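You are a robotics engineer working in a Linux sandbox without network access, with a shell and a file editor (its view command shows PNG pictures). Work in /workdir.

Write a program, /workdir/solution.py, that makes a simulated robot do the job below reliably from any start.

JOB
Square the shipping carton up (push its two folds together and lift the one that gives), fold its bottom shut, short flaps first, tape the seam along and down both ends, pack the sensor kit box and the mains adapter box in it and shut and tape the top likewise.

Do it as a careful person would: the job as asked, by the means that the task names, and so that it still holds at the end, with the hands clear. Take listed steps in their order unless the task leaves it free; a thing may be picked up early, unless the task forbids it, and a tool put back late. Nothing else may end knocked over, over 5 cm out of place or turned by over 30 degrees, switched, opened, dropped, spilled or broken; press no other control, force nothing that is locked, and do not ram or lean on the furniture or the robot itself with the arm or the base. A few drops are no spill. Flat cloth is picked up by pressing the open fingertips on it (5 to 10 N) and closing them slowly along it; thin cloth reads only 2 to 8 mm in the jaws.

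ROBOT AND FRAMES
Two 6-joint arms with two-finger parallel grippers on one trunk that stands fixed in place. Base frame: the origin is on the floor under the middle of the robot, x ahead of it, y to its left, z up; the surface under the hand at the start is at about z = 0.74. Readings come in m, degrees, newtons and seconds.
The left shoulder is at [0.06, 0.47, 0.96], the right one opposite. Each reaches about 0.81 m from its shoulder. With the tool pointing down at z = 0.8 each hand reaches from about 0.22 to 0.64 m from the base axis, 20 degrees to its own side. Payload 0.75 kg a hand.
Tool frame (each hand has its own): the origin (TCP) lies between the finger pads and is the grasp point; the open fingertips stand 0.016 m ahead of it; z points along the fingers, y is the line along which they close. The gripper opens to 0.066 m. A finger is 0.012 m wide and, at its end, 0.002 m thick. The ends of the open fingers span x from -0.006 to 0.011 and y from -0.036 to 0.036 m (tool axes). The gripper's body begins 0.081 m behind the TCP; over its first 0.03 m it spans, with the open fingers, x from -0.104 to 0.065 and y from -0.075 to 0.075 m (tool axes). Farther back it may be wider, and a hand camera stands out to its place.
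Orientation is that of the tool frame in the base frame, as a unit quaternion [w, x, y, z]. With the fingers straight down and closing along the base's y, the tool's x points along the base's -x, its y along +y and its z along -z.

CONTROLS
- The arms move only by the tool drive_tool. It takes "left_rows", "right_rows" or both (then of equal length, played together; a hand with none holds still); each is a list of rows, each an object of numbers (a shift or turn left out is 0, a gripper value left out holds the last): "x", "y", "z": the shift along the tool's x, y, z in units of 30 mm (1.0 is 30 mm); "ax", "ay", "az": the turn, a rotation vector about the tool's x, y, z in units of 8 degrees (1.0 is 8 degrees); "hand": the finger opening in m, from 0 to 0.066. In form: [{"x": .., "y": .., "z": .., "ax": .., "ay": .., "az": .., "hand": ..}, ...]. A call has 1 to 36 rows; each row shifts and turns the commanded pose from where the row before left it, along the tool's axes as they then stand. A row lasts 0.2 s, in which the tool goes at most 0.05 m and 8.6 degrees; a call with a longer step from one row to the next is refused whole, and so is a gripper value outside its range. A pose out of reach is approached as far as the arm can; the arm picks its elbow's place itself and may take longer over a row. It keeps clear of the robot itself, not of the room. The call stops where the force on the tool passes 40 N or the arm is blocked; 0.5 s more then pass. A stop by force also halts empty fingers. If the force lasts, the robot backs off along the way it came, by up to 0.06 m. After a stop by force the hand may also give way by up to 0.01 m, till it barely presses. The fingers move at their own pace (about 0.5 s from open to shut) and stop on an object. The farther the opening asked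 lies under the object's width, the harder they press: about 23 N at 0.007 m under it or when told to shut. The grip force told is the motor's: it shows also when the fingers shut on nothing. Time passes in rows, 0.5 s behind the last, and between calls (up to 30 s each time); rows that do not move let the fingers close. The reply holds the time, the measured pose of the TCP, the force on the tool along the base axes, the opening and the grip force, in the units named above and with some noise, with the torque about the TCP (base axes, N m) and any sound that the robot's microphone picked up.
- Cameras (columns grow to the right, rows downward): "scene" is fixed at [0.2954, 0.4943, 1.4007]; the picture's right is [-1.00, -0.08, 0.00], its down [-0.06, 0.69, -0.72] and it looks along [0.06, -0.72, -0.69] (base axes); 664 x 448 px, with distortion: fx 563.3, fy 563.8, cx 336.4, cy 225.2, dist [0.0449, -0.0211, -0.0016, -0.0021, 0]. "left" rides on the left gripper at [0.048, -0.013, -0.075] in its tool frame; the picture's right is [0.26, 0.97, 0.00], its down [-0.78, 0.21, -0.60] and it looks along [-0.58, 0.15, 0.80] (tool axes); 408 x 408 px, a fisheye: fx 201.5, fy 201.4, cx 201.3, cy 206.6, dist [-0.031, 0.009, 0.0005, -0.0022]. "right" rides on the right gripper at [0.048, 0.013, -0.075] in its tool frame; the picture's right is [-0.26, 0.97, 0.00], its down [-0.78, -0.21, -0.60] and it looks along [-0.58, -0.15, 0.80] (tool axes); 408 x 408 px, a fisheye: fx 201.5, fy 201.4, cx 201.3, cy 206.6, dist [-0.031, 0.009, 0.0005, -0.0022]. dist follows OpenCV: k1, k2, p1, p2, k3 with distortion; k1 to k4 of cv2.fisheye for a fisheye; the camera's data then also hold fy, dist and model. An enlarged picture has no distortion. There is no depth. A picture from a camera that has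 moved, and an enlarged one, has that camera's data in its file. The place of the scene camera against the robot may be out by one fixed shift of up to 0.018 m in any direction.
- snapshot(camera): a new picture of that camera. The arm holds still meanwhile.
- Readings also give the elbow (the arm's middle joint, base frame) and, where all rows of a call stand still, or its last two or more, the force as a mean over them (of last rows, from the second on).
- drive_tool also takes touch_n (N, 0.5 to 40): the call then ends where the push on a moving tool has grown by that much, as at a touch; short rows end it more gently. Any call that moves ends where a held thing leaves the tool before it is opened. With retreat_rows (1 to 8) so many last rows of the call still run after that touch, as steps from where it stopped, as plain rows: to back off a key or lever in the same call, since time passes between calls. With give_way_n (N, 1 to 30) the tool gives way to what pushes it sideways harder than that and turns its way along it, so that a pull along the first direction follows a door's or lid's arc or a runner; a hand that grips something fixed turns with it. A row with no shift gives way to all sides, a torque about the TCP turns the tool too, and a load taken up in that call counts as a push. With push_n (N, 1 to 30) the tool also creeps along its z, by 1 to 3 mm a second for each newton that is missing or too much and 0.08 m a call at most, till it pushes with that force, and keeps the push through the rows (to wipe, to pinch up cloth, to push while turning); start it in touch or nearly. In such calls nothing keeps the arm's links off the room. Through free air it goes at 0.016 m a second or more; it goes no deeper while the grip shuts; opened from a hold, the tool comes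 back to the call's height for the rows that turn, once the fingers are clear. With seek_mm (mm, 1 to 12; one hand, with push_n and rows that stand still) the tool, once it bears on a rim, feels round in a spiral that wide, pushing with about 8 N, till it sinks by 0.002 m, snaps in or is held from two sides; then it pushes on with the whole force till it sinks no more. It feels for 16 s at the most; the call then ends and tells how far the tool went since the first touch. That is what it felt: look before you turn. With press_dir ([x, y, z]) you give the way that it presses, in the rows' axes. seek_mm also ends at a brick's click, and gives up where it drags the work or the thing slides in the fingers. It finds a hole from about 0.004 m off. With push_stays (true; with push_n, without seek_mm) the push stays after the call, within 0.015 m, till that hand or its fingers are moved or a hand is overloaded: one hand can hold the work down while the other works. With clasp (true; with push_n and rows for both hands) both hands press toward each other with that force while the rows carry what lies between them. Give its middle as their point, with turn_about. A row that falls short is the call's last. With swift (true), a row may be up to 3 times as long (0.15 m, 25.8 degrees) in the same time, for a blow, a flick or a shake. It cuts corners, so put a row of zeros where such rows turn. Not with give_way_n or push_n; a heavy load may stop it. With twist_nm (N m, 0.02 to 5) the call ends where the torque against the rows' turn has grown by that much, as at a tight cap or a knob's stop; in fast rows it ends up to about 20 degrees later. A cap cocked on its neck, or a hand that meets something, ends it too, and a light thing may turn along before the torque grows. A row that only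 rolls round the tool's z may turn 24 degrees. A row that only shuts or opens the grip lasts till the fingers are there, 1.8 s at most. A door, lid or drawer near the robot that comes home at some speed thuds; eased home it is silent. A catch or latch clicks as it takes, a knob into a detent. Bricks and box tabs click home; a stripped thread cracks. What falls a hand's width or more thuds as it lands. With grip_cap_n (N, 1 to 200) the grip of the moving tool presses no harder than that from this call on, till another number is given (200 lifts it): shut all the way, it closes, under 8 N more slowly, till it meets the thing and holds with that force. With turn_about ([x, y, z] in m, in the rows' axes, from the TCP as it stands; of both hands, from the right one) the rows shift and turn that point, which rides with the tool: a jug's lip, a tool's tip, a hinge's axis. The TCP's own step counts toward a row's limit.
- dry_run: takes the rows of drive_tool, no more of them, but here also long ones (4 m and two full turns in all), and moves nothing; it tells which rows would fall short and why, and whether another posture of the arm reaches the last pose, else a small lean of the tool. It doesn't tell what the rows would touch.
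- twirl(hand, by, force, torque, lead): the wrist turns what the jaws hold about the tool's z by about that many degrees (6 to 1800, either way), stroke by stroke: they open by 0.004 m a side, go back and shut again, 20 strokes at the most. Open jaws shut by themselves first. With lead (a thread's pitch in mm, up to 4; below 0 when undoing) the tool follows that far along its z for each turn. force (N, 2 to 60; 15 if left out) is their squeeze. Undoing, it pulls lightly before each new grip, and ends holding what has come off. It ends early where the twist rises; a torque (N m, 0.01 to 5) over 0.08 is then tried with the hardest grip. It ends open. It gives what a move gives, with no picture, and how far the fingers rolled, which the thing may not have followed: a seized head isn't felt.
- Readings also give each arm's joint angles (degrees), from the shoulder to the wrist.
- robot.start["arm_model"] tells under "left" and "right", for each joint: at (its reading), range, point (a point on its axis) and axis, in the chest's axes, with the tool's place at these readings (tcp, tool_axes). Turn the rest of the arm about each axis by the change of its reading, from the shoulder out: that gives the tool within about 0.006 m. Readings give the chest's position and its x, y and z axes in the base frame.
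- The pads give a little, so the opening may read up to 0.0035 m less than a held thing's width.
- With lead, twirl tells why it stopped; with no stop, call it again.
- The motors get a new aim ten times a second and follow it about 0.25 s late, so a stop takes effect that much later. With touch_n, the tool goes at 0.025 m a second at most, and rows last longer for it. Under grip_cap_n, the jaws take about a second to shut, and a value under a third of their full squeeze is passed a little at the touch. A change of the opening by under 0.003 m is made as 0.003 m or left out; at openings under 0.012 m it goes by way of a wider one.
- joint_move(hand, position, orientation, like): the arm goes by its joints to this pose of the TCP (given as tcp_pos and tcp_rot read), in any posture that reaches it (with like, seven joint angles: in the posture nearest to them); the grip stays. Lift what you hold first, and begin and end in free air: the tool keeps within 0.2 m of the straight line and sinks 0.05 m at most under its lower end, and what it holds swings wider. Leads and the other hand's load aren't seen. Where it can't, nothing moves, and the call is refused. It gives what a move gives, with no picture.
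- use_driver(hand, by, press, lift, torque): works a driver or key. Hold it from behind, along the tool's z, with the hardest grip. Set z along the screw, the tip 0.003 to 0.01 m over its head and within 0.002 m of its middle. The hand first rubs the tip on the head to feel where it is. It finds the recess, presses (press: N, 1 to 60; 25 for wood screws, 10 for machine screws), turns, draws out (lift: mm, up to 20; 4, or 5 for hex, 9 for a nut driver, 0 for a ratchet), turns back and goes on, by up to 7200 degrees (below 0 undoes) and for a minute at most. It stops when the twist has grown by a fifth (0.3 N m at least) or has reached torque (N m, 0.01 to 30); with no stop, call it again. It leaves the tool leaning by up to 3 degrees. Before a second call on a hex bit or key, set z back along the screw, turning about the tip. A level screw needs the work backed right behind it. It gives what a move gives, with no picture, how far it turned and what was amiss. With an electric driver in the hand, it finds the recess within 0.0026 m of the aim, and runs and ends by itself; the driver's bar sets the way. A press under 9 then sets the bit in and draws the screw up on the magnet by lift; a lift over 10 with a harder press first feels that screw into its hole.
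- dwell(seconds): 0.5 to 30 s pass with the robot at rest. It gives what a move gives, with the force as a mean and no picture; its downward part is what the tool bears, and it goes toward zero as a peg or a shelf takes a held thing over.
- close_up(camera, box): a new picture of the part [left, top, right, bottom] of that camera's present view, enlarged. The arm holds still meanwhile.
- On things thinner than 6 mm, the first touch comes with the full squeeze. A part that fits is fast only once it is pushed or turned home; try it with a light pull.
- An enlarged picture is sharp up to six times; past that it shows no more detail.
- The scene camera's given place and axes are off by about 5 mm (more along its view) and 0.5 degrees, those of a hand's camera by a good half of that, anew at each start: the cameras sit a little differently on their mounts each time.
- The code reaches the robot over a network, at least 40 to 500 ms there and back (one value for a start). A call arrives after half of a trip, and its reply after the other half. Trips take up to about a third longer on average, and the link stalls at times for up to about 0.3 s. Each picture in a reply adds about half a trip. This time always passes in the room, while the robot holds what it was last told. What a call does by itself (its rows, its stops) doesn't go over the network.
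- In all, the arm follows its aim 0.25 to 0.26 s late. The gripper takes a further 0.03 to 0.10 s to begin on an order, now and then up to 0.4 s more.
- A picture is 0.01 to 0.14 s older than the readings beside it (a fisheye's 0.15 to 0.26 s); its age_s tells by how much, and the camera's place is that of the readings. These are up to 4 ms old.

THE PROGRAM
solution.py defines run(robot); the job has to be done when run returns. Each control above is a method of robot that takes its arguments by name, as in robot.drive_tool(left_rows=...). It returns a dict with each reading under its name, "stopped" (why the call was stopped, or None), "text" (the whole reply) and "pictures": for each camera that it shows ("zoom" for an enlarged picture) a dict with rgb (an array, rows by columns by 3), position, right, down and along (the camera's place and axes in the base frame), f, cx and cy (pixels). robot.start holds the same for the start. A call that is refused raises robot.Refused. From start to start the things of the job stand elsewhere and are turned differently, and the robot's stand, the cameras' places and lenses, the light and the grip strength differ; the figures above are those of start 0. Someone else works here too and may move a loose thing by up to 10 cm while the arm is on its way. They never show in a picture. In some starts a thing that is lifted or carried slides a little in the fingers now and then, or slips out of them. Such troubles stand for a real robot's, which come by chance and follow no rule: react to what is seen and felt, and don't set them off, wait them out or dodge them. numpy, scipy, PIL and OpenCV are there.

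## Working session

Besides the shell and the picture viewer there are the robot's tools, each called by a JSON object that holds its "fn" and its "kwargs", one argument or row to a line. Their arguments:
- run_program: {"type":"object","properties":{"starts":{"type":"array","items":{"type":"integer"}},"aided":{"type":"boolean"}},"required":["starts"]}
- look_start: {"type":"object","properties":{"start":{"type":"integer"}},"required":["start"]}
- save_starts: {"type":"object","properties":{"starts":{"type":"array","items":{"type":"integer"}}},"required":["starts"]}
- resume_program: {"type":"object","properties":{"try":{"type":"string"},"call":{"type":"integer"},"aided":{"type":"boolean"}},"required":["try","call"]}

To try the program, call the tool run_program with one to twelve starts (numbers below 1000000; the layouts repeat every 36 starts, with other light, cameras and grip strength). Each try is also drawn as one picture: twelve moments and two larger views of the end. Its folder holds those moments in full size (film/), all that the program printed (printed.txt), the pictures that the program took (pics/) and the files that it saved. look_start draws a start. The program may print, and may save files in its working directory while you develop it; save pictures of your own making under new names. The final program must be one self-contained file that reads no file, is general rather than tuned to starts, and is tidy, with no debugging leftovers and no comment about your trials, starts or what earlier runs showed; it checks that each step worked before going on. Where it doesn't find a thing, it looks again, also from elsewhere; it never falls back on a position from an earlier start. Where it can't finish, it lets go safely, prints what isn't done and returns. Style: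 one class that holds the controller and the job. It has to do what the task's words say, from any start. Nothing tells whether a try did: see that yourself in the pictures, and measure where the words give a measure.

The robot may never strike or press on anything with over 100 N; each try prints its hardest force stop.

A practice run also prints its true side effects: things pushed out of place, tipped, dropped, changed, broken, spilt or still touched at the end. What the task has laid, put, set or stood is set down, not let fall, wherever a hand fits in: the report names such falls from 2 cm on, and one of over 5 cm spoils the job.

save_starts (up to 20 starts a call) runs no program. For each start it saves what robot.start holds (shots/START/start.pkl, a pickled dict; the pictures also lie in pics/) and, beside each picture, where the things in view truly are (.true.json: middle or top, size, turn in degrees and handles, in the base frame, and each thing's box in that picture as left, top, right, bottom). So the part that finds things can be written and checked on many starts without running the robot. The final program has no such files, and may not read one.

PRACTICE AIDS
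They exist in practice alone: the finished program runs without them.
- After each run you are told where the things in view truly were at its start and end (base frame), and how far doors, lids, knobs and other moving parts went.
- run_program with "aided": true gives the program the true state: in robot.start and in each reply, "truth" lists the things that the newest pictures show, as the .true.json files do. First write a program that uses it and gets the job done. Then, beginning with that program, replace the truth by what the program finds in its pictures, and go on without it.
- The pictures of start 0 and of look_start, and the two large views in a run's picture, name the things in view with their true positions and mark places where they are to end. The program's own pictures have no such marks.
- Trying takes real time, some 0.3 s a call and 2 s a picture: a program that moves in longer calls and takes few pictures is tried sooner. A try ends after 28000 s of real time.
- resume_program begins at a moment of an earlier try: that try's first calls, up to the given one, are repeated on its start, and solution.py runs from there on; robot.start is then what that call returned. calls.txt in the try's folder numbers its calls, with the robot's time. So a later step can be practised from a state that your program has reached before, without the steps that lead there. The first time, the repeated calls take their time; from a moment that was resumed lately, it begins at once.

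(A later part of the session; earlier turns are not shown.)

```bash
cd /workdir && cat src/d_sight.py
```

```text
class Sight(Arms):
    def __init__(self, robot):
        super().__init__(robot)
        self.mount = {h: np.zeros(3) for h in HANDS}
        one_arm = np.diag([0.6, 0.5, 0.6, 2.7, 1.2, 2.8]) ** 2
        self.doubt = block_diag(one_arm, one_arm)
        self.things = {}
        self.solids["unknown"] = block((0.55, 0, TABLE), (0.7, 1.6, 0.26))

    # ---- looking

    def look(self, hand):
        picture = self.call("snapshot", camera=hand)["pictures"][hand]
        q, (p, R) = self.reading(hand)
        y = self.opening(hand) / 2
        mate = HANDS[hand == "left"]
        fingers = [(0.002, s * (y + out), z, r) for s in (-1, 1)
                   for out, z, r in ((0.001, 0.011, 0.008), (0.004, 0, 0.011), (0.008, -0.013, 0.015),
                                     (0.013, -0.028, 0.02), (0.022, -0.04, 0.026), (0.02, -0.06, 0.026))]
        view = {key: picture[key] for key in ("f", "fy", "cx", "cy", "dist")}
        view.update(hand=hand, reading=(q, (p, R)), colour=cv2.GaussianBlur(picture["rgb"].astype("f4"), (0, 0), 0.7) + 12,
                    camera=((picture["position"] - p) @ R, np.array([picture[k] for k in ("right", "down", "along")]) @ R),
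                    fingers=np.array(fingers), mate=self.spheres(mate, self.joints(mate)))
        return self.placed(view)

    def placed(self, view):
        """A view with its camera and the robot's outline where the calibration now puts them."""
        hand, (q, pose) = view["hand"], view["reading"]
        p, R = self.corrected(hand, q, pose)
        axes, shifts = self.levers(hand, q + self.offset[hand], TIP * Z)
        slopes = np.zeros((6, 2, 6))
        slopes[:, HANDS.index(hand)] = np.hstack([axes, np.radians(shifts)]).T
        centres, radii = view["mate"]
        return dict(view, position=p + R @ (view["camera"][0] + self.mount[hand]), axes=view["camera"][1] @ R.T,
                    tips=p + TIP * R[:, 2], slopes=slopes.reshape(6, 12),
                    robot=(np.vstack([p + view["fingers"][:, :3] @ R.T, centres]), np.r_[view["fingers"][:, 3], radii + 0.008]))

    def watch(self, hand, point, attitudes, distance):
        """Look at a point from the first of the (yaw, pitch, roll) attitudes that can be had."""
        tools = [aim(*attitude) for attitude in attitudes]
        options = [(hand, [tips_at(point - R[:, 2] * distance, R)], 0.9 ** k) for k, R in enumerate(tools)]
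        self.approach(self.choose(options, width=0.066), grip=0.066, exactly=False)
        return self.look(hand)

    def overview(self, hand, pitches=(92, 66)):
        """Look over a hand's half of the table."""
        y = 0.14 if hand == "left" else -0.3
        spots = [(vec(0.34 + (92 - pitch) * 0.0015, y, 1.05), pitch) for pitch in pitches]
        return [self.watch(hand, spot, [(0, pitch), (0, pitch - 8), (0, pitch + 8)], 0) for spot, pitch in spots]

    def fit(self, views, shape, guess, scatter, reaches=(20, 8, 4)):
        """Fit a shape's values and corrections of the joint offsets, whose common covariance is `scatter`."""
        n = len(guess)
        slopes = block_diag(np.eye(n), np.vstack([view["slopes"] for view in views]))
        noise = np.r_[np.zeros(n), np.tile([0.25] * 3 + [0.001] * 3, len(views))]
        prior, spread = np.r_[guess, np.zeros(6 * len(views))], slopes @ scatter @ slopes.T + np.diag(noise ** 2)
        values, left, quality = align(views, shape, prior, spread, reaches)
        gain = np.linalg.solve(spread, slopes @ scatter).T
        return np.r_[guess, np.zeros(12)] + gain @ (values - prior), scatter - gain @ (spread - left) @ gain.T, quality

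    def locate(self, views, shape, guess, spread):
        """A shape's values near a guess, and the share of its outline that shows there."""
        values, _, quality = self.fit(views, shape, guess, block_diag(np.diag(spread) ** 2, self.doubt))
        return values[:-12], quality

    def shape_of(self, name, floor=TABLE):
        if name == GUN:
            return lambda v: gun_shape(vec(v[0], v[1], GUN_HEIGHT), turn(2, v[2]))
        if name == PACK:
            return pack_shape
        return box_shape(name, floor, carton_shape(self.stance)(self.carton_state()[1])[0] if self.stance == "upright" else ())

    def search(self, name, views, floor=TABLE):
        """Where on the table or the deck a thing shows in some views; None if it doesn't."""
        best, merit = None, 0
        for guess, score in candidates(views, name, floor + {PACK: 0.01, GUN: 0.05}.get(name, 0.035)):
            for end in (0, 180) if name == PACK else (0,):
                values, quality = self.locate(views, self.shape_of(name, floor), guess + (0, 0, end), (0.012, 0.012, 5))
                if 'LOUD' in globals(): print('   search', name, values, round(score, 2), round(quality, 2))
                on_deck = gap_to(self.solids["deck"], vec(*values[:2], DECK - 0.01)) < 0
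                if on_deck == (floor == DECK) and score > 0.12 and quality > 0.3 and score * quality ** 2 > merit:
                    best, merit = values, score * quality ** 2
        return best

    def note_place(self, name, values, floor=TABLE):
        """Keep a thing's place (x, y, yaw) and keep clear of it."""
        x, y, yaw = values
        height = {GUN: GUN_HEIGHT - TABLE, PACK: 0.007}.get(name, 0.02)
        centre, R = vec(x, y, floor + height), turn(2, yaw)
        self.things[name] = centre, wrap(yaw)
        if name == GUN:
            self.solids[GUN] = block(centre + R @ (0.157, 0.018, 0), (0.172, 0.127, 0.058), R)
            self.solids["handle"] = block(centre, (0.14, 0.03, 0.04), R)
        else:
            self.solids[name] = block(centre, (0.36, 0.25, 0.014) if name == PACK else BOXES[name], R)

    def find(self, name, views=()):
        """Find a thing in the views at hand, or else in new ones from elsewhere."""
        for pitches in (None, (92, 66), (80, 55)):
            if pitches:
                views = self.overview("left", pitches) + self.overview("right", pitches)
            for floor in (TABLE, DECK) if name in BOXES else (TABLE,):
                if views and (values := self.search(name, views, floor)) is not None:
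                    return self.note_place(name, values, floor)
        raise Trouble(f"can't find the {name}")

    def recheck(self, name, views):
        """Look for a thing where it was, or else all over the table; tell by how much its place has changed."""
        before, yaw = self.things[name]
        floor = DECK if before[2] > DECK else TABLE
        values, quality = self.locate(views, self.shape_of(name, floor), (*before[:2], yaw), (0.008, 0.008, 4))
        if 'DRAW' in globals(): print('   recheck', name, values, round(quality, 2))
        if quality > (0.38 if name == PACK else 0.55):
            self.note_place(name, values, floor)
        else:
            self.find(name, views)
        centre, now = self.things[name]
        return np.linalg.norm(centre - before) + 0.001 * abs(wrap(now - yaw))

    # ---- getting ready

    def calibrate(self, views):
        """Find the joints' offsets from how the flat carton shows in one view after another."""
        scatter = None
        for view in views:
            view, quality = self.placed(view), 0
            if scatter is not None:
                values, narrowed, quality = self.fit([view], pack_shape, place, scatter, (30, 14, 7, 4))
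            if quality < 0.38 and (guess := self.search(PACK, [view])) is not None:
                fresh = block_diag(np.diag([0.04, 0.04, 8]) ** 2, self.doubt)
                values, narrowed, quality = self.fit([view], pack_shape, guess, fresh)
            if 'LOUD' in globals(): print('   calib', view['hand'], round(quality, 2), values if quality else '')
            if quality >= 0.38:
                place, scatter, self.doubt = values[:3], narrowed, narrowed[3:, 3:]
                self.note_place(PACK, place)
                for hand, change in zip(HANDS, values[3:].reshape(2, 6)):
                    self.offset[hand] = self.offset[hand] + change
                    self.target[hand] = self.target[hand] + change

    def map_table(self, views):
        """Find the table's near edge and what else stands on the table."""
        match, seen = np.max([chart(view, "table", TABLE) for view in views], 0)
        free, seen = match > 0.35, seen > 0
        share = free.sum(1) / np.maximum(seen.sum(1), 20)
        self.edge = GRID[np.argmax(share > 0.5), 0, 0]
        other = seen & ~free & (GRID[..., 0] > self.edge + 0.02)
        for name in (KIT, ADAPTER, GUN, "handle"):
            other &= gap_to(self.solids[name], GRID + Z * (TABLE + 0.02)) > (0.012 if name in BOXES else 0.03)
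        tall = cv2.morphologyEx(other.astype(np.uint8), cv2.MORPH_OPEN, np.ones((9, 9), np.uint8)) > 0
        fronts = np.where(tall, GRID[..., 0], 1.0).min(0)
        first = 0
        for j in range(1, len(fronts) + 1):
            if j == len(fronts) or np.ptp(fronts[first:j + 1]) > 0.02:
                x, (y0, y1) = fronts[first:j].min(), GRID[0, [first, j - 1], 1]
                if x < self.edge + 0.5:
                    self.solids[f"clutter {j}"] = block((x + 0.2, (y0 + y1) / 2, TABLE), (0.43, y1 - y0 + 0.03, 0.26))
                first = j
        self.solids["back"] = block((self.edge + 0.65, 0, TABLE), (0.3, 1.6, 0.62))
        del self.solids["unknown"]

    def survey(self):
        views = {}
        for hand in HANDS if self.tips("right")[1] < -0.15 else HANDS[::-1]:
            self.mount[hand] = np.zeros(3)
            views[hand] = self.overview(hand)
            view = dict(views[hand][-1], robot=(np.zeros((0, 3)), np.zeros(0)))
            p, R = self.pose(hand)
            error = align([view], finger_shape(p, R), np.zeros(6), np.diag([0.25] * 3 + [0.003] * 3) ** 2, (14, 6, 3))[0]
            self.mount[hand] = error[3:] @ R - 0.002 * Z
        views = [self.placed(view) for view in views["right"] + views["left"]]
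        self.find(PACK, views)
        for hand, attitudes in (("right", [(80, 70, 0), (60, 52, 90)]), ("left", [(-45, 68, 0), (-90, 55, 0), (-90, 52, 90)])):
            for yaw, pitch, roll in attitudes:
                others = [(yaw * share, pitch - lower, roll) for lower in (0, 10) for share in (1, 0.7)]
                views.append(self.watch(hand, self.things[PACK][0], others, 0.24))
            self.stand_by(hand)
        self.calibrate(views)
        views = [self.placed(view) for view in views]
        for name in (GUN, KIT, ADAPTER):
            self.find(name, views[:4])
        self.map_table(views)

    def stand_by(self, *hands):
        for hand in hands:
            self.approach(self.choose([(hand, [tips_at(vec(0.3, 0.36 * SIDE[hand], 1.06), aim(0, 80))], 1)]), exactly=False)
```

```bash
cd /workdir && sed -n 1,270p src/e_job.py
```

```text
class Job(Sight):
    def __init__(self, robot):
        super().__init__(robot)
        self.stance, self.flaps, self.shear = "flat", dict.fromkeys(FLAPS, 0.0), 0.0
        self.last_seen = []
        self.pitches = cycle((58, 54, 61))
        self.gun_home = None

    def station(self):
        return float(np.clip(0.39, self.edge + 0.11, self.edge + 0.21))

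    def middle(self):
        return vec(self.station(), 0, 90)

    # ---- the two boxes

    def grips_on(self, name):
        centre, yaw = self.things[name]
        tools = [(aim(yaw + back, pitch, roll), 1 + pitch / 45 - roll / 900) for back in (0, 180) for pitch in (90, 76, 62, 48)
                 for roll in (0, 180)]
        return [(h, [(centre + Z * up - R[:, 2] * off, R) for up, off in ((0.012, 0.08), (0.012, 0), (0.07, 0))], merit)
                for h in HANDS for R, merit in tools]

    def pick(self, name, grips):
        """Lift a box by the best of the grips that `grips(name)` offers; gives the hand."""
        for _ in range(4):
            choice = self.choose(grips(name), [name], 0.066)
            hand, way = choice[:2]
            before, yaw = self.things[name]
            self.approach(choice, grip=0.066)
            if self.recheck(name, [self.look(hand)]) < 0.02:
                break
        else:
            raise Trouble(f"the {name} doesn't stay put")
        self.note("pick " + name)
        centre, now = self.things[name]
        swing = turn(2, wrap(now - yaw, 180))
        way = [(centre + swing @ (p - before), swing @ R) for p, R in way]
        self.go(0.015, **{hand: blend(way[0], way[1], 0.6)})
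        self.settle(hand)
        self.go(0.01, **{hand: way[1]})
        self.grip(**{hand: 0.03})
        if not 0.037 < self.opening(hand) < 0.059:
            self.release(hand)
            raise Trouble(f"the grip on the {name} missed")
        p, R = self.pose(hand)
        self.hold(hand, name, R.T @ (centre - p) * (1, 0, 1), way[1][1].T @ turn(2, now), BOX_BALLS)
        del self.solids[name]
        self.go(0.012, **{hand: way[2]})
        return hand

    def hold(self, hand, name, offset, axes, balls):
        """Note what a hand holds, and where its middle and its axes lie in the tool's frame."""
        self.held[hand] = dict(name=name, offset=offset, axes=axes, width=self.opening(hand),
                               balls=np.c_[offset + balls[:, :3] @ axes.T, balls[:, 3]])

    def draw_nearer(self, name):
        """Draw a box that can't be gripped where it lies into the open, with a fingertip on its lid."""
        centre, yaw = self.things[name]
        pull = 0.08 * unit(vec(self.station(), 0.05, centre[2]) - centre)
        options = []
        for h in HANDS:
            point = centre + Z * 0.02 + heading(yaw) * 0.015 * np.sign(heading(yaw) @ pull)
            for swing, pitch, roll in product((0, -25, 25), (47, 55, 70), (90, -90)):
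                R = aim(bearing(point - self.shoulder[h]) + swing, pitch, roll)
                moves = (Z * 0.04, 0 * Z, pull, pull + Z * 0.05)
                options.append((h, [tips_at(point + move, R) for move in moves], 1))
        (hand, way), = self.approach(self.choose(options, [name], 0), grip=0).items()
        self.go(0.008, push={hand: -5 * Z}, **{hand: way[1]})
        self.go(0.008, **{hand: way[2]})
        self.go(0.012, push={hand: np.zeros(3)}, **{hand: way[3]})
        self.note_place(name, (*(centre + pull)[:2], yaw))
        self.shift(0.02, {hand: 0.066}, **{hand: -0.06 * way[3][1][:, 2]})
        self.find(name, [self.look(hand)])

    def put_on_deck(self, hand):
        name, offset, axes = (self.held[hand][key] for key in ("name", "offset", "axes"))
        spot = vec(0.10, 0.08, DECK + 0.02) if name == ADAPTER else vec(0.09, -0.02, DECK + 0.02)
        options = [(hand, [(spot + Z * up - R @ offset, R) for up in (0.06, 0.003, 0.07)], 1)
                   for yaw in range(0, 360, 30) for R in [turn(2, yaw) @ axes.T]]
        way = self.approach(self.choose(options, ["load"]))[hand]
        self.go(0.008, **{hand: way[1]})
        self.release(hand)
        self.note_place(name, (*spot[:2], bearing(way[0][1] @ axes[:, 0])), DECK)
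        self.go(0.015, **{hand: way[2]})
        self.stand_by(hand)

    def park(self, name):
        """Set a box aside on the robot's deck, which clears the table and brings it within the left hand's reach."""
        if self.things[name][0][2] > DECK and self.choose(self.deck_grips(name), [name], 0.066)[0]:
            return
        for _ in range(3):
            if self.choose(self.grips_on(name), [name], 0.066)[3] > 3:
                break
            self.draw_nearer(name)
        self.put_on_deck(self.pick(name, self.grips_on))

    # ---- opening the carton

    def see_pack(self):
        centre = self.things[PACK][0]
        attitudes = [(yaw, pitch) for pitch in (70, 58) for yaw in (55, 30, 80)]
        return self.recheck(PACK, [self.watch("right", centre, attitudes, 0.24)])

    def line_up_pack(self):
        """Slide the flat carton to the middle of the table, its folds to the left and right, under two fingertips."""
        goals = [vec(self.station(), y, TABLE + 0.007) for y in (-0.06, -0.03, 0, 0.03, 0.06)]
        goal = max(goals, key=lambda goal: min(10, *(choice[3] for choice in self.opening_choices(goal + Y * -0.015, -90, 54))))
        for _ in range(7):
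            self.see_pack()
            self.note("pack")
            centre, yaw = self.things[PACK]
            move, swing = goal - centre, np.clip(wrap(-90 - yaw), -40, 40)
            if np.linalg.norm(move) < 0.025 and abs(swing) < 5:
                return
            choices = []
            for h in HANDS:
                options = []
                for turned, pitch, roll in product((0, 25, -25, 50), (75, 62, 50), (90, -90)):
                    out = heading(SIDE[h] * (90 + turned) - swing / 2)
                    arm = out * min((0.14, 0.085) / (abs(out @ turn(2, yaw))[:2] + 1e-6)) + Z * 0.001
                    points = [centre + arm + Z * 0.045, centre + arm]
                    points += [goal + turn(2, swing * share) @ arm for share in (0, 0.5, 1)]
                    R = aim(bearing(goal + arm - self.shoulder[h]), pitch, roll)
                    if points[1][0] > self.edge + 0.02:
                        options.append((h, [tips_at(p, R) for p in points + [points[-1] + Z * 0.05]], 1 - abs(turned) / 100))
                choices.append(self.choose(options, [PACK, "table"], 0))
            ways = self.approach(*choices, grip=0)
            self.go(0.008, push={h: -5 * Z for h in HANDS}, **{h: ways[h][1] for h in HANDS})
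            self.go(0.01, **{h: ways[h][2:-1] for h in HANDS})
            self.go(0.012, push={h: np.zeros(3) for h in HANDS}, **{h: ways[h][-1] for h in HANDS})
            self.note_place(PACK, (*goal[:2], yaw + swing))
            self.stand_by("left")
        raise Trouble("the flat carton doesn't slide into place")

    def opening_choices(self, centre, yaw, pitch):
        """Ways for the left hand to stop its fold, and for the right one to lift the other about the crease under it."""
        u, base = heading(yaw), vec(*centre[:2], TABLE)
        stops = [(-0.197, 0.06), (-0.197, 0.001), (-0.172, 0.001), (-0.22, 0.008), (-0.27, 0.04)]
        lifts = [(0.194, 0.06, pitch), (0.194, 0.011 * heading(pitch)[0], pitch), (0.194, 0.011 * heading(pitch)[0], pitch)]
        lifts += [(*((0.04, 0.002) + 0.154 * heading(angle)[:2]), np.interp(angle, (12, 55, 110), (pitch, 78, 88))) for angle, _ in OPENING]
        lifts.append((0.035, 0.195, 86))
        left = [("left", [tips_at(base + u * s + Z * up, aim(yaw, 40, roll)) for s, up in stops], 1) for roll in (90, -90)]
        right = [("right", [tips_at(base + u * s + Z * up, aim(yaw + 180, p)) for s, up, p in lifts], 1)]
        return self.choose(left, [PACK, "table"], 0), self.choose(right, [PACK, "table"], 0.03)

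    def lift_fold(self, pitch):
        """Push the folds together and lift the right one, which gives, until the walls stand past the square.

        With its heel on the table, a finger at this pitch meets the fold on its crease, where the least force does."""
        centre, yaw = self.things[PACK]
        u, free = heading(yaw), {h: np.zeros(3) for h in HANDS}
        left, right = self.opening_choices(centre, yaw, pitch)
        ways = {**self.approach(right, grip=0.03), **self.approach(left, grip=0)}
        self.go(0.008, push={h: -4 * Z for h in HANDS}, **{h: (way[1][0] - Z * 0.002, way[1][1]) for h, way in ways.items()})
        rise = {h: self.pose(h)[0][2] - way[1][0][2] + 0.0012 for h, way in ways.items()}
        stop, lift = ([(p + Z * rise[h], R) for p, R in ways[h]] for h in HANDS)
        self.go(push=free, left=stop[1], right=lift[1])
        self.settle(*HANDS, within=0.001)
        self.note(f"pop rise {rise}")
        self.go(0.003, left=stop[2])
        self.go(push={"left": 4 * u, "right": -4 * u}, left=[stop[2]] * 6, right=lift[2])
        spans = []
        for k, (angle, force) in enumerate(OPENING):
            along, up, _ = force * heading(angle)
            poses = {"left": stop[2]} if k < 8 else {}
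            self.go(0.008, push={"left": max(along, 1) * u - Z, "right": -along * u - up * Z}, right=lift[k + 3], **poses)
            spans.append(np.linalg.norm(self.tips("left") - self.tips("right")))
            self.note(f"pop {angle} {spans[-1]:.3f}")
            if spans[0] < 0.345 or (k == 4 and spans[4] > spans[1] - 0.01):
                self.go(0.01, push={"left": 3 * u - Z, "right": -3 * u}, left=stop[2], right=lift[3])
                self.go(0.01, push=free, left=stop[1::-1], right=[blend(lift[1], lift[0], 0.2), lift[0]])
                raise Trouble("the flat carton doesn't open")
            if k == 5:
                del self.solids[PACK]
                self.place_carton("lying", *(centre - u * 0.03)[:2], yaw + 180, 20)
            if k == 7:
                self.go(0.015, push={"left": free["left"]}, left=stop[-2:])
        self.go(0.02, push=free, right=lift[-1])

    def square_up(self):
        if self.stance == "flat":
            self.line_up_pack()
            self.mark('lined')
            self.lift_fold(next(self.pitches))
        try:
            self.see_carton(spread=0.012, shear=12)
            require(self.shear < 50, "the carton has fallen flat again")
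        except Trouble:
            self.stance, self.last_seen = "flat", []
            del self.solids["carton"]
            self.find(PACK)
            raise

    # ---- the opened carton

    def spot(self, along=0.0, across=0.0, up=0.0):
        """A point of the carton: along its seam to the left, across it to the near side, and up from its middle."""
        return self.carton[0] + self.carton[1] @ vec(along, across, up)

    def place_carton(self, stance, x, y, yaw, shear=0.0, **flaps):
        self.stance, self.place, self.shear = stance, vec(x, y, yaw), shear
        self.flaps.update(flaps)
        self.carton = centre, C = carton_frame(stance, x, y, yaw, shear if stance == "lying" else 0)
        if stance == "lying":
            self.solids["carton"] = block(centre, (2 * (LONG + abs(C[:, 1] @ C[:, 0]) * WIDE), 0.25, 2 * (centre[2] - TABLE)), turn(2, yaw))
            return
        top = centre[2] + HIGH_HINGE
        self.solids["carton"] = block((x, y, (top + TABLE) / 2), (2 * (LONG + SKIN), 2 * (WIDE + SKIN), top - TABLE), C)
        for name, angle in self.flaps.items():
            hinge, axes = flap_frame(name, angle)
            size = (2 * abs(axes[:, 0] @ (LONG, WIDE, 0)), FLAP, 2 * SKIN)
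            self.solids[name] = block(centre + C @ (hinge + axes[:, 1] * FLAP / 2), size, C @ axes)

    def carton_state(self, **flaps):
        return self.stance, np.r_[self.place, self.shear, list({**self.flaps, **flaps}.values())]

    def carton_views(self):
        point, turned = vec(*self.carton[0][:2], max(self.carton[0][2], 0.83)), wrap(self.place[2] - 90)
        return [self.watch(h, point, [(share * turned - SIDE[h] * yaw, pitch) for pitch in (50, 60, 42) for yaw in (55, 40, 70)], 0.27)
                for h, share in zip(HANDS, (0.5, 1))]

    def see_carton(self, *others, spread=0.008, shear=3):
        """Fit the carton to new views and give these. It is as it should now be, as last seen, or in another given state."""
        states = [self.carton_state(), *self.last_seen, *others]
        for elsewhere in (False, True):
            views = self.overview("left", (75,)) + self.overview("right", (75,)) if elsewhere else self.carton_views()
            fits = []
            for move in NEARBY:
                wide = 0.018 if any(move) else spread
                for stance, guess in states:
                    values, quality = self.locate(views, carton_shape(stance), guess + np.r_[move, np.zeros(5)],
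                                                  np.r_[wide, wide, 400 * wide, shear, [8] * 4])
                    fits.append((quality, stance, values))
                quality, stance, values = max(fits, key=lambda fit: fit[0])
                if quality > 0.53:
                    break
            if quality > 0.42:
                self.place_carton(stance, *values[:4], **dict(zip(FLAPS, values[4:])))
                self.last_seen = [self.carton_state()]
                self.seen(values, [fit[0] for fit in fits], states[0][1])
                return views
        raise Trouble("can't find the carton")

    def clasp_ways(self, end, rolls, tool_roll, contact, pitches, gaps=(0.035, 0.035)):
        """Both hands' poses for clasping the short walls and rolling the carton over about its seam to a new place."""
        first, last = self.place[2], end[2]
        start = vec(*self.place[:2], MIDDLE_HEIGHT[self.stance])
        finish = vec(*end[:2], MIDDLE_HEIGHT["inverted" if self.stance == "lying" else "upright"] + 0.003)
        a, b = (centre + turn(2, yaw) @ turn(0, roll) @ contact for centre, yaw, roll in zip((start, finish), (first, last), rolls))
        middle = vec(*(a + b)[:2] / 2, 0.915)
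        stages = [(a + Z * 0.03, first, 0, gaps), (a, first, 0, gaps), (a, first, 0, (0, 0)), (a + Z * 0.04, first, 0, (0, 0))]
        stages += [(middle, (first + last) / 2, share, (0, 0)) for share in np.linspace(0, 1, 7)]
        stages += [(b + Z * 0.03, last, 1, (0, 0)), (b, last, 1, (0, 0)), (b, last, 1, (0.035, 0.035)), (b + Z * 0.05, last, 1, (0.05, 0.05))]
        ways = {h: [] for h in HANDS}
        for point, yaw, share, offs in stages:
            C = turn(2, yaw) @ turn(0, rolls[0] + (rolls[1] - rolls[0]) * share)
            pitch = pitches[0] + (pitches[1] - pitches[0]) * (1 - np.cos(np.pi * share)) / 2
            for h, off in zip(HANDS, offs):
                tool = C @ aim(90 + 90 * SIDE[h], pitch, tool_roll)
                ways[h].append(tips_at(point + C[:, 0] * SIDE[h] * (LONG + SKIN + off), tool))
        return ways

    def clasp(self, choices, width, force):
        """Go through both hands' ways, pressing the fingertips on the short walls from the third pose on."""
        ways = self.approach(*choices, grip=width)
        across = [unit(left[0] - right[0]) * force for left, right in zip(ways["left"], ways["right"])]
        for part, pace, pressing in ((slice(1, 2), 0.016, 0), (slice(2, 3), 0.008, 1), (slice(3, 4), 0.012, 1),
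                                     (slice(4, -3), 0.013, 1), (slice(-3, -2), 0.008, 1), (slice(-2, None), 0.014, 0)):
            self.go(pace, push={h: -SIDE[h] * pressing * np.array(across[part]) for h in HANDS},
```

```bash
cd /workdir && sed -n 270,500p src/e_job.py
```

```text
            self.go(pace, push={h: -SIDE[h] * pressing * np.array(across[part]) for h in HANDS},
                    **{h: ways[h][part] for h in HANDS})
            self.note(f"clasp {part.start}")

    def on_carton(self, hand, ways, width, merits=None):
        options = [(hand, way, merit) for way, merit in zip(ways, merits or [1] * len(ways))]
        return self.choose(options, ["carton", *FLAPS], width)

    def from_above(self, hand, ways, width, merits):
        return self.on_carton(hand, [[(way[0][0] + Z * 0.05, way[0][1])] + way for way in ways], width, merits)

    def descend(self, *choices, grip):
        """Bring hands down along ways that were chosen from above, and give the rest of these ways by hand."""
        ways = {h: way[1:] for h, way in self.approach(*choices, grip=grip, exactly=False).items()}
        self.go(0.015, **{h: way[0] for h, way in ways.items()})
        self.settle(*ways)
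        return ways

    def stand_up(self):
        """Clasp the lying carton square and stand it on its top flaps."""
        if self.stance == "lying":
            lean = WIDE * np.sin(np.radians(self.shear))
            self.place[:2] += heading(self.place[2])[:2] * lean
            ways = self.clasp_ways(self.middle(), (-90, 0), 0, vec(0, -0.014, 0), (0, 0), (0.02, 0.025 + 2 * lean))
            self.clasp([self.on_carton(h, [ways[h]], 0.05) for h in HANDS], 0.05, 8)
            self.place_carton("inverted", *self.middle())
            self.see_carton(spread=0.012, shear=8)
        require(self.stance == "inverted", "the carton doesn't stand")

    def turn_over(self):
        if self.stance == "inverted":
            self.carry(self.middle())
            options = [self.clasp_ways(self.middle(), (0, roll), tool_roll, vec(0, 0, -0.018), (8, -8))
                       for roll in (180, -180) for tool_roll in (180, 0)]
            choices = max(([self.on_carton(h, [ways[h]], 0.05) for h in HANDS] for ways in options),
                          key=lambda pair: min(choice[3] for choice in pair))
            self.clasp(choices, 0.05, 6)
            self.place_carton("upright", *self.middle(), **dict.fromkeys(FLAPS, 0.0))
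            self.see_carton(spread=0.012)
        require(self.stance == "upright", "the carton is still upside down")

    def carry_choices(self, start, end, lift):
        """Ways to move the carton between two fingertips. These grip the card when they meet it squarely or at a wide slant."""
        stages = [(0, 0.03, 0.04), (0, 0, 0.03), (0, 0, 0)] + [(share, lift, 0) for share in np.linspace(0, 1, 4)]
        stages += [(1, 0.001, 0), (1, 0.001, 0.03), (1, 0.04, 0.05)]
        frames = [(*carton_frame(self.stance, *(start + (end - start) * share)), up, off) for share, up, off in stages]
        attitudes = list(product((0, 25, -25, 50, -50), (90, -90)))
        return [self.on_carton(h, [[tips_at(p + C @ (SIDE[h] * (LONG + SKIN + off), 0, 0.015 + up),
                                            C @ turn(0, cant) @ aim(90 + 90 * SIDE[h], 51, roll)) for p, C, up, off in frames]
                                   for cant, roll in attitudes], 0, [1 - abs(cant) / 200 for cant, _ in attitudes])
                for h in HANDS]

    def carry(self, end, within=0.012):
        """Move the carton to a place (x, y, yaw); once it is packed, it slides."""
        for _ in range(3):
            if np.linalg.norm((self.place - end) * (1, 1, 0.003)) < within:
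                return
            self.clasp(self.carry_choices(self.place, vec(*end), 0.015 * (self.stance == "inverted")), 0, 4.5)
            self.place_carton(self.stance, *end)
            self.see_carton()

    # ---- flaps

    def on_flap(self, name, angle, radius, off=0.0):
        """A point off the outer face of an upper flap that is folded in by `angle`, and the way to push it in."""
        hinge, axes = flap_frame(name, angle)
        return self.spot(*(hinge + axes @ (0, radius, SKIN + off))), -self.carton[1] @ axes[:, 2]

    def crease_choice(self, hand):
        """A way to fold a short flap right down with one finger and pinch it against its wall, so that it stays."""
        t, w = self.carton[1].T[:2]
        out = t * SIDE[hand]
        stages = [(self.flaps[hand], 0.035, 22)] + [(a, 0.002, lean) for a, lean in zip(SHORT_FOLD, (22, 20, 16, 12, 8, 8))]
        ways = []
        for pitch in (72, 64):
            way = []
            for angle, off, lean in stages:
                R = rotation(np.cross(Z, out) * np.radians(lean)) @ aim(bearing(-w), pitch)
                finger = R[:, 1] * np.sign(R[:, 1] @ out) * 0.034
                way.append(tips_at(self.on_flap(hand, angle, 0.045, off)[0] - w * 0.035 + finger, R))
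            pinch = tips_at(self.spot(SIDE[hand] * (LONG - 0.002), -0.035, LOW_HINGE - 0.024), R)
            ways.append(way + [pinch, (pinch[0] + Z * 0.07 + out * 0.015, R), (pinch[0] + Z * 0.13 + out * 0.06, R)])
        return self.from_above(hand, ways, 0.066, [1, 0.8])

    def flap_choice(self, hand, name, stages):
        """A way for closed fingertips, coming from their own side, through (angle, distance off) stages at a flap."""
        t, w = self.carton[1].T[:2]
        if name in HANDS:
            points = [self.on_flap(name, angle, 0.042, off)[0] - 0.035 * w for angle, off in stages]
            attitudes = product((0, 12, -12), (42, 34), (90, -90))
        else:
            points = [self.on_flap(name, angle, 0.052, off)[0] for angle, off in stages]
            attitudes = product(np.sign(stages[0][1]) * vec(12, 0, -15), (62, 55) if hand == "left" else (55, 46), (0,))
        ways = [[tips_at(p, aim(bearing(-SIDE[hand] * t) + swing, pitch, roll)) for p in points]
                for swing, pitch, roll in attitudes]
        return self.from_above(hand, ways, 0, [0.95 ** k for k in range(len(ways))])

    def near_flap_choice(self, stages):
        """A way for both open fingertips of the left hand on the near flap, which keeps the carton from turning."""
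        t, w = self.carton[1].T[:2]
        points = [self.on_flap("near", angle, 0.052, off)[0] + 0.014 * t for angle, off in stages]
        ways = [[tips_at(p, aim(bearing(-w), pitch)) for p in points] for pitch in (30, 38)]
        return self.from_above("left", ways, 0.066, [1, 0.8])

    def fold(self, ways, names, angles, force):
        """Go on through the hands' ways, each hand pushing its flap through its row of angles against its spring."""
        push = {h: [force * min(k / 2, 1) * self.on_flap(names[h], min(angle, 90), 0)[1] for k, angle in enumerate(row)]
                for h, row in angles.items()}
        self.go(0.01, push={h: push[h][0] for h in ways}, **{h: ways[h][1] for h in ways})
        self.note("fold 0")
        self.go(0.009, push={h: push[h][1:] for h in ways}, **{h: ways[h][2:len(angles[h]) + 1] for h in ways})
        self.note("fold end")

    def fold_short_flaps(self, *creasing):
        """Fold both short flaps in. The named hands crease theirs; another stays on its flap and holds the carton down."""
        angles = {h: SHORT_FOLD if h in creasing else (0, 25, 50, 75, 95, 116) for h in HANDS}
        ways = {}
        for h in HANDS:
            stages = [(self.flaps[h], 0.035)] + [(a, 0.001) for a in angles[h]]
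            choice = self.crease_choice(h) if h in creasing else self.flap_choice(h, h, stages)
            ways.update(self.descend(choice, grip=0.066 * (h in creasing)))
        self.fold(ways, {h: h for h in HANDS}, angles, 4)
        self.go(0.01, push={h: -7 * Z * (h not in creasing) for h in HANDS},
                **{h: ways[h][-3 if h in creasing else -1] for h in HANDS})
        self.note("short down")
        self.grip(**dict.fromkeys(creasing, 0.004))
        self.note("pinched")
        self.grip(**dict.fromkeys(creasing, 0.066))
        self.go(0.02, **{h: ways[h][-2:] for h in creasing})
        self.place_carton(self.stance, *self.place, left=98, right=98)

    def fold_long_flaps(self, *hands):
        """Fold the near flap with the left hand, the far one with the right, and stay on them; gives the ways off."""
        names, angles, ways = {h: "near" if h == "left" else "far" for h in hands}, {}, {}
        for h, name in names.items():
            angles[h] = np.linspace(np.clip(self.flaps[name], -12, 40), 90, 6)
            stages = [(angles[h][0], 0.045)] + [(a, 0.005) for a in angles[h]] + [(65, 0.005), (40, 0.015), (25, 0.05)]
            choice = self.near_flap_choice(stages) if h == "left" else self.flap_choice(h, name, stages)
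            ways.update(self.descend(choice, grip=0.066 * (h == "left")))
        self.fold(ways, names, angles, 2.7)
        self.go(push={h: -8 * Z for h in hands}, **{h: [self.goal(h)] * 2 for h in hands})
        self.place_carton(self.stance, *self.place, **dict.fromkeys(names.values(), 90))
        self.note("long down")
        return {h: ways[h][-3:] for h in hands}

    def let_up(self, ways, *others):
        """Leave the long flaps. They spring back halfway, where they still keep the short ones in."""
        self.go(0.012, push={h: np.zeros(3) for h in ways}, **ways)
        self.place_carton(self.stance, *self.place, **{"near" if h == "left" else "far": 50 for h in ways})
        self.see_carton(*others)

    def folded(self, *names):
        return all(self.flaps[name] > (68 if name in HANDS else 28) for name in names)

    def shut_bottom(self):
        """The empty carton would slide from one hand, so the flaps of each pair are folded against each other."""
        if not self.folded(*HANDS):
            self.carry(self.middle(), 0.025)
            self.fold_short_flaps(*HANDS)
            self.see_carton()
            self.mark('short')
        require(self.folded(*HANDS), "a short flap stands out")
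        self.carry(self.middle(), 0.025)
        self.let_up(self.fold_long_flaps(*HANDS))
        require(self.folded("near", "far"), "a long flap doesn't stay in")

    def shut_top(self):
        """Over the boxes the right flap can't be creased, so it is held until the near flap keeps it in."""
        if not self.folded("near"):
            self.carry(self.middle(), 0.025)
            jammed = self.carton_state(left=95, right=55, near=0)
            self.fold_short_flaps("left")
            off = self.fold_long_flaps("left")
            self.shift(0.012, right=0.04 * Z - 0.06 * self.carton[1][:, 0])
            self.let_up(off, jammed)
            self.mark('near')
        require(self.folded("near", *HANDS), "the first three flaps don't stay in")
        if not self.folded("far"):
            self.carry(self.middle(), 0.05)
            self.let_up({**self.fold_long_flaps("left"), **self.fold_long_flaps("right")})
        require(self.folded("far"), "the far flap doesn't stay in")

    def splay_long_flaps(self):
        """Bend the long flaps outwards, so that a hand fits into the carton."""
        names, angles = {"left": "near", "right": "far"}, (0, -25, -50, -72)
        stages = [(0, -0.03)] + [(a, -0.007) for a in angles] + [(-25, -0.03)]
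        t = self.carton[1][:, 0]
        ways = self.descend(*(self.flap_choice(h, names[h], stages) for h in HANDS), grip=0)
        self.fold(ways, names, {h: angles for h in HANDS}, -2.5)
        self.go(0.012, push={h: np.zeros(3) for h in HANDS}, **{h: ways[h][-1] for h in HANDS})
        self.shift(0.02, **{h: Z * 0.06 + SIDE[h] * 0.02 * t for h in HANDS})
        self.place_carton(self.stance, *self.place, near=-32, far=-32)
        self.see_carton()

    # ---- packing

    def deck_grips(self, name):
        centre, yaw = self.things[name]
        return [("left", [(centre + Z * up, aim(yaw + back, 83)) for up in (0.09, 0.021, 0.08)], 1) for back in (0, 180)]

    def is_packed(self, name):
        centre, C = self.carton
        return np.all(abs((self.things[name][0] - centre) @ C)[:2] < (LONG, WIDE))

    def pack(self, name):
        """Take a box from the deck and set it down in the carton, across the seam."""
        if not self.is_packed(name):
            self.park(name)
            self.carry(self.middle(), 0.025)
            if max(self.flaps["near"], self.flaps["far"]) > -18:
                self.splay_long_flaps()
            require(max(self.flaps["near"], self.flaps["far"]) < -18, "the long flaps don't stay open")
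            self.pick(name, self.deck_grips)
            w, way = self.carton[1][:, 1], []
            for along, height, lean in SET_DOWN[name]:
                R = rotation(w * np.radians(lean)) @ aim(bearing(-w), 83)
                way.append((vec(*self.spot(along)[:2], TABLE + height) - R @ self.held["left"]["offset"], R))
            self.approach(self.choose([("left", way, 1)], ["load", "carton", *FLAPS], 0.066))
            for pose in way[1:]:
                self.go(0.008, left=pose)
                self.note("lower " + name)
                require(self.pose("left")[0][2] - pose[0][2] < 0.014, f"the {name} doesn't go down into the carton")
            self.release("left")
            self.note_place(name, (*self.spot(along)[:2], bearing(w)))
            self.go(0.01, left=way[-2::-1])
            self.recheck(name, [self.look("left")])
            self.see_carton()
            require(self.is_packed(name), f"the {name} isn't in the carton")
        del self.solids[name]
```

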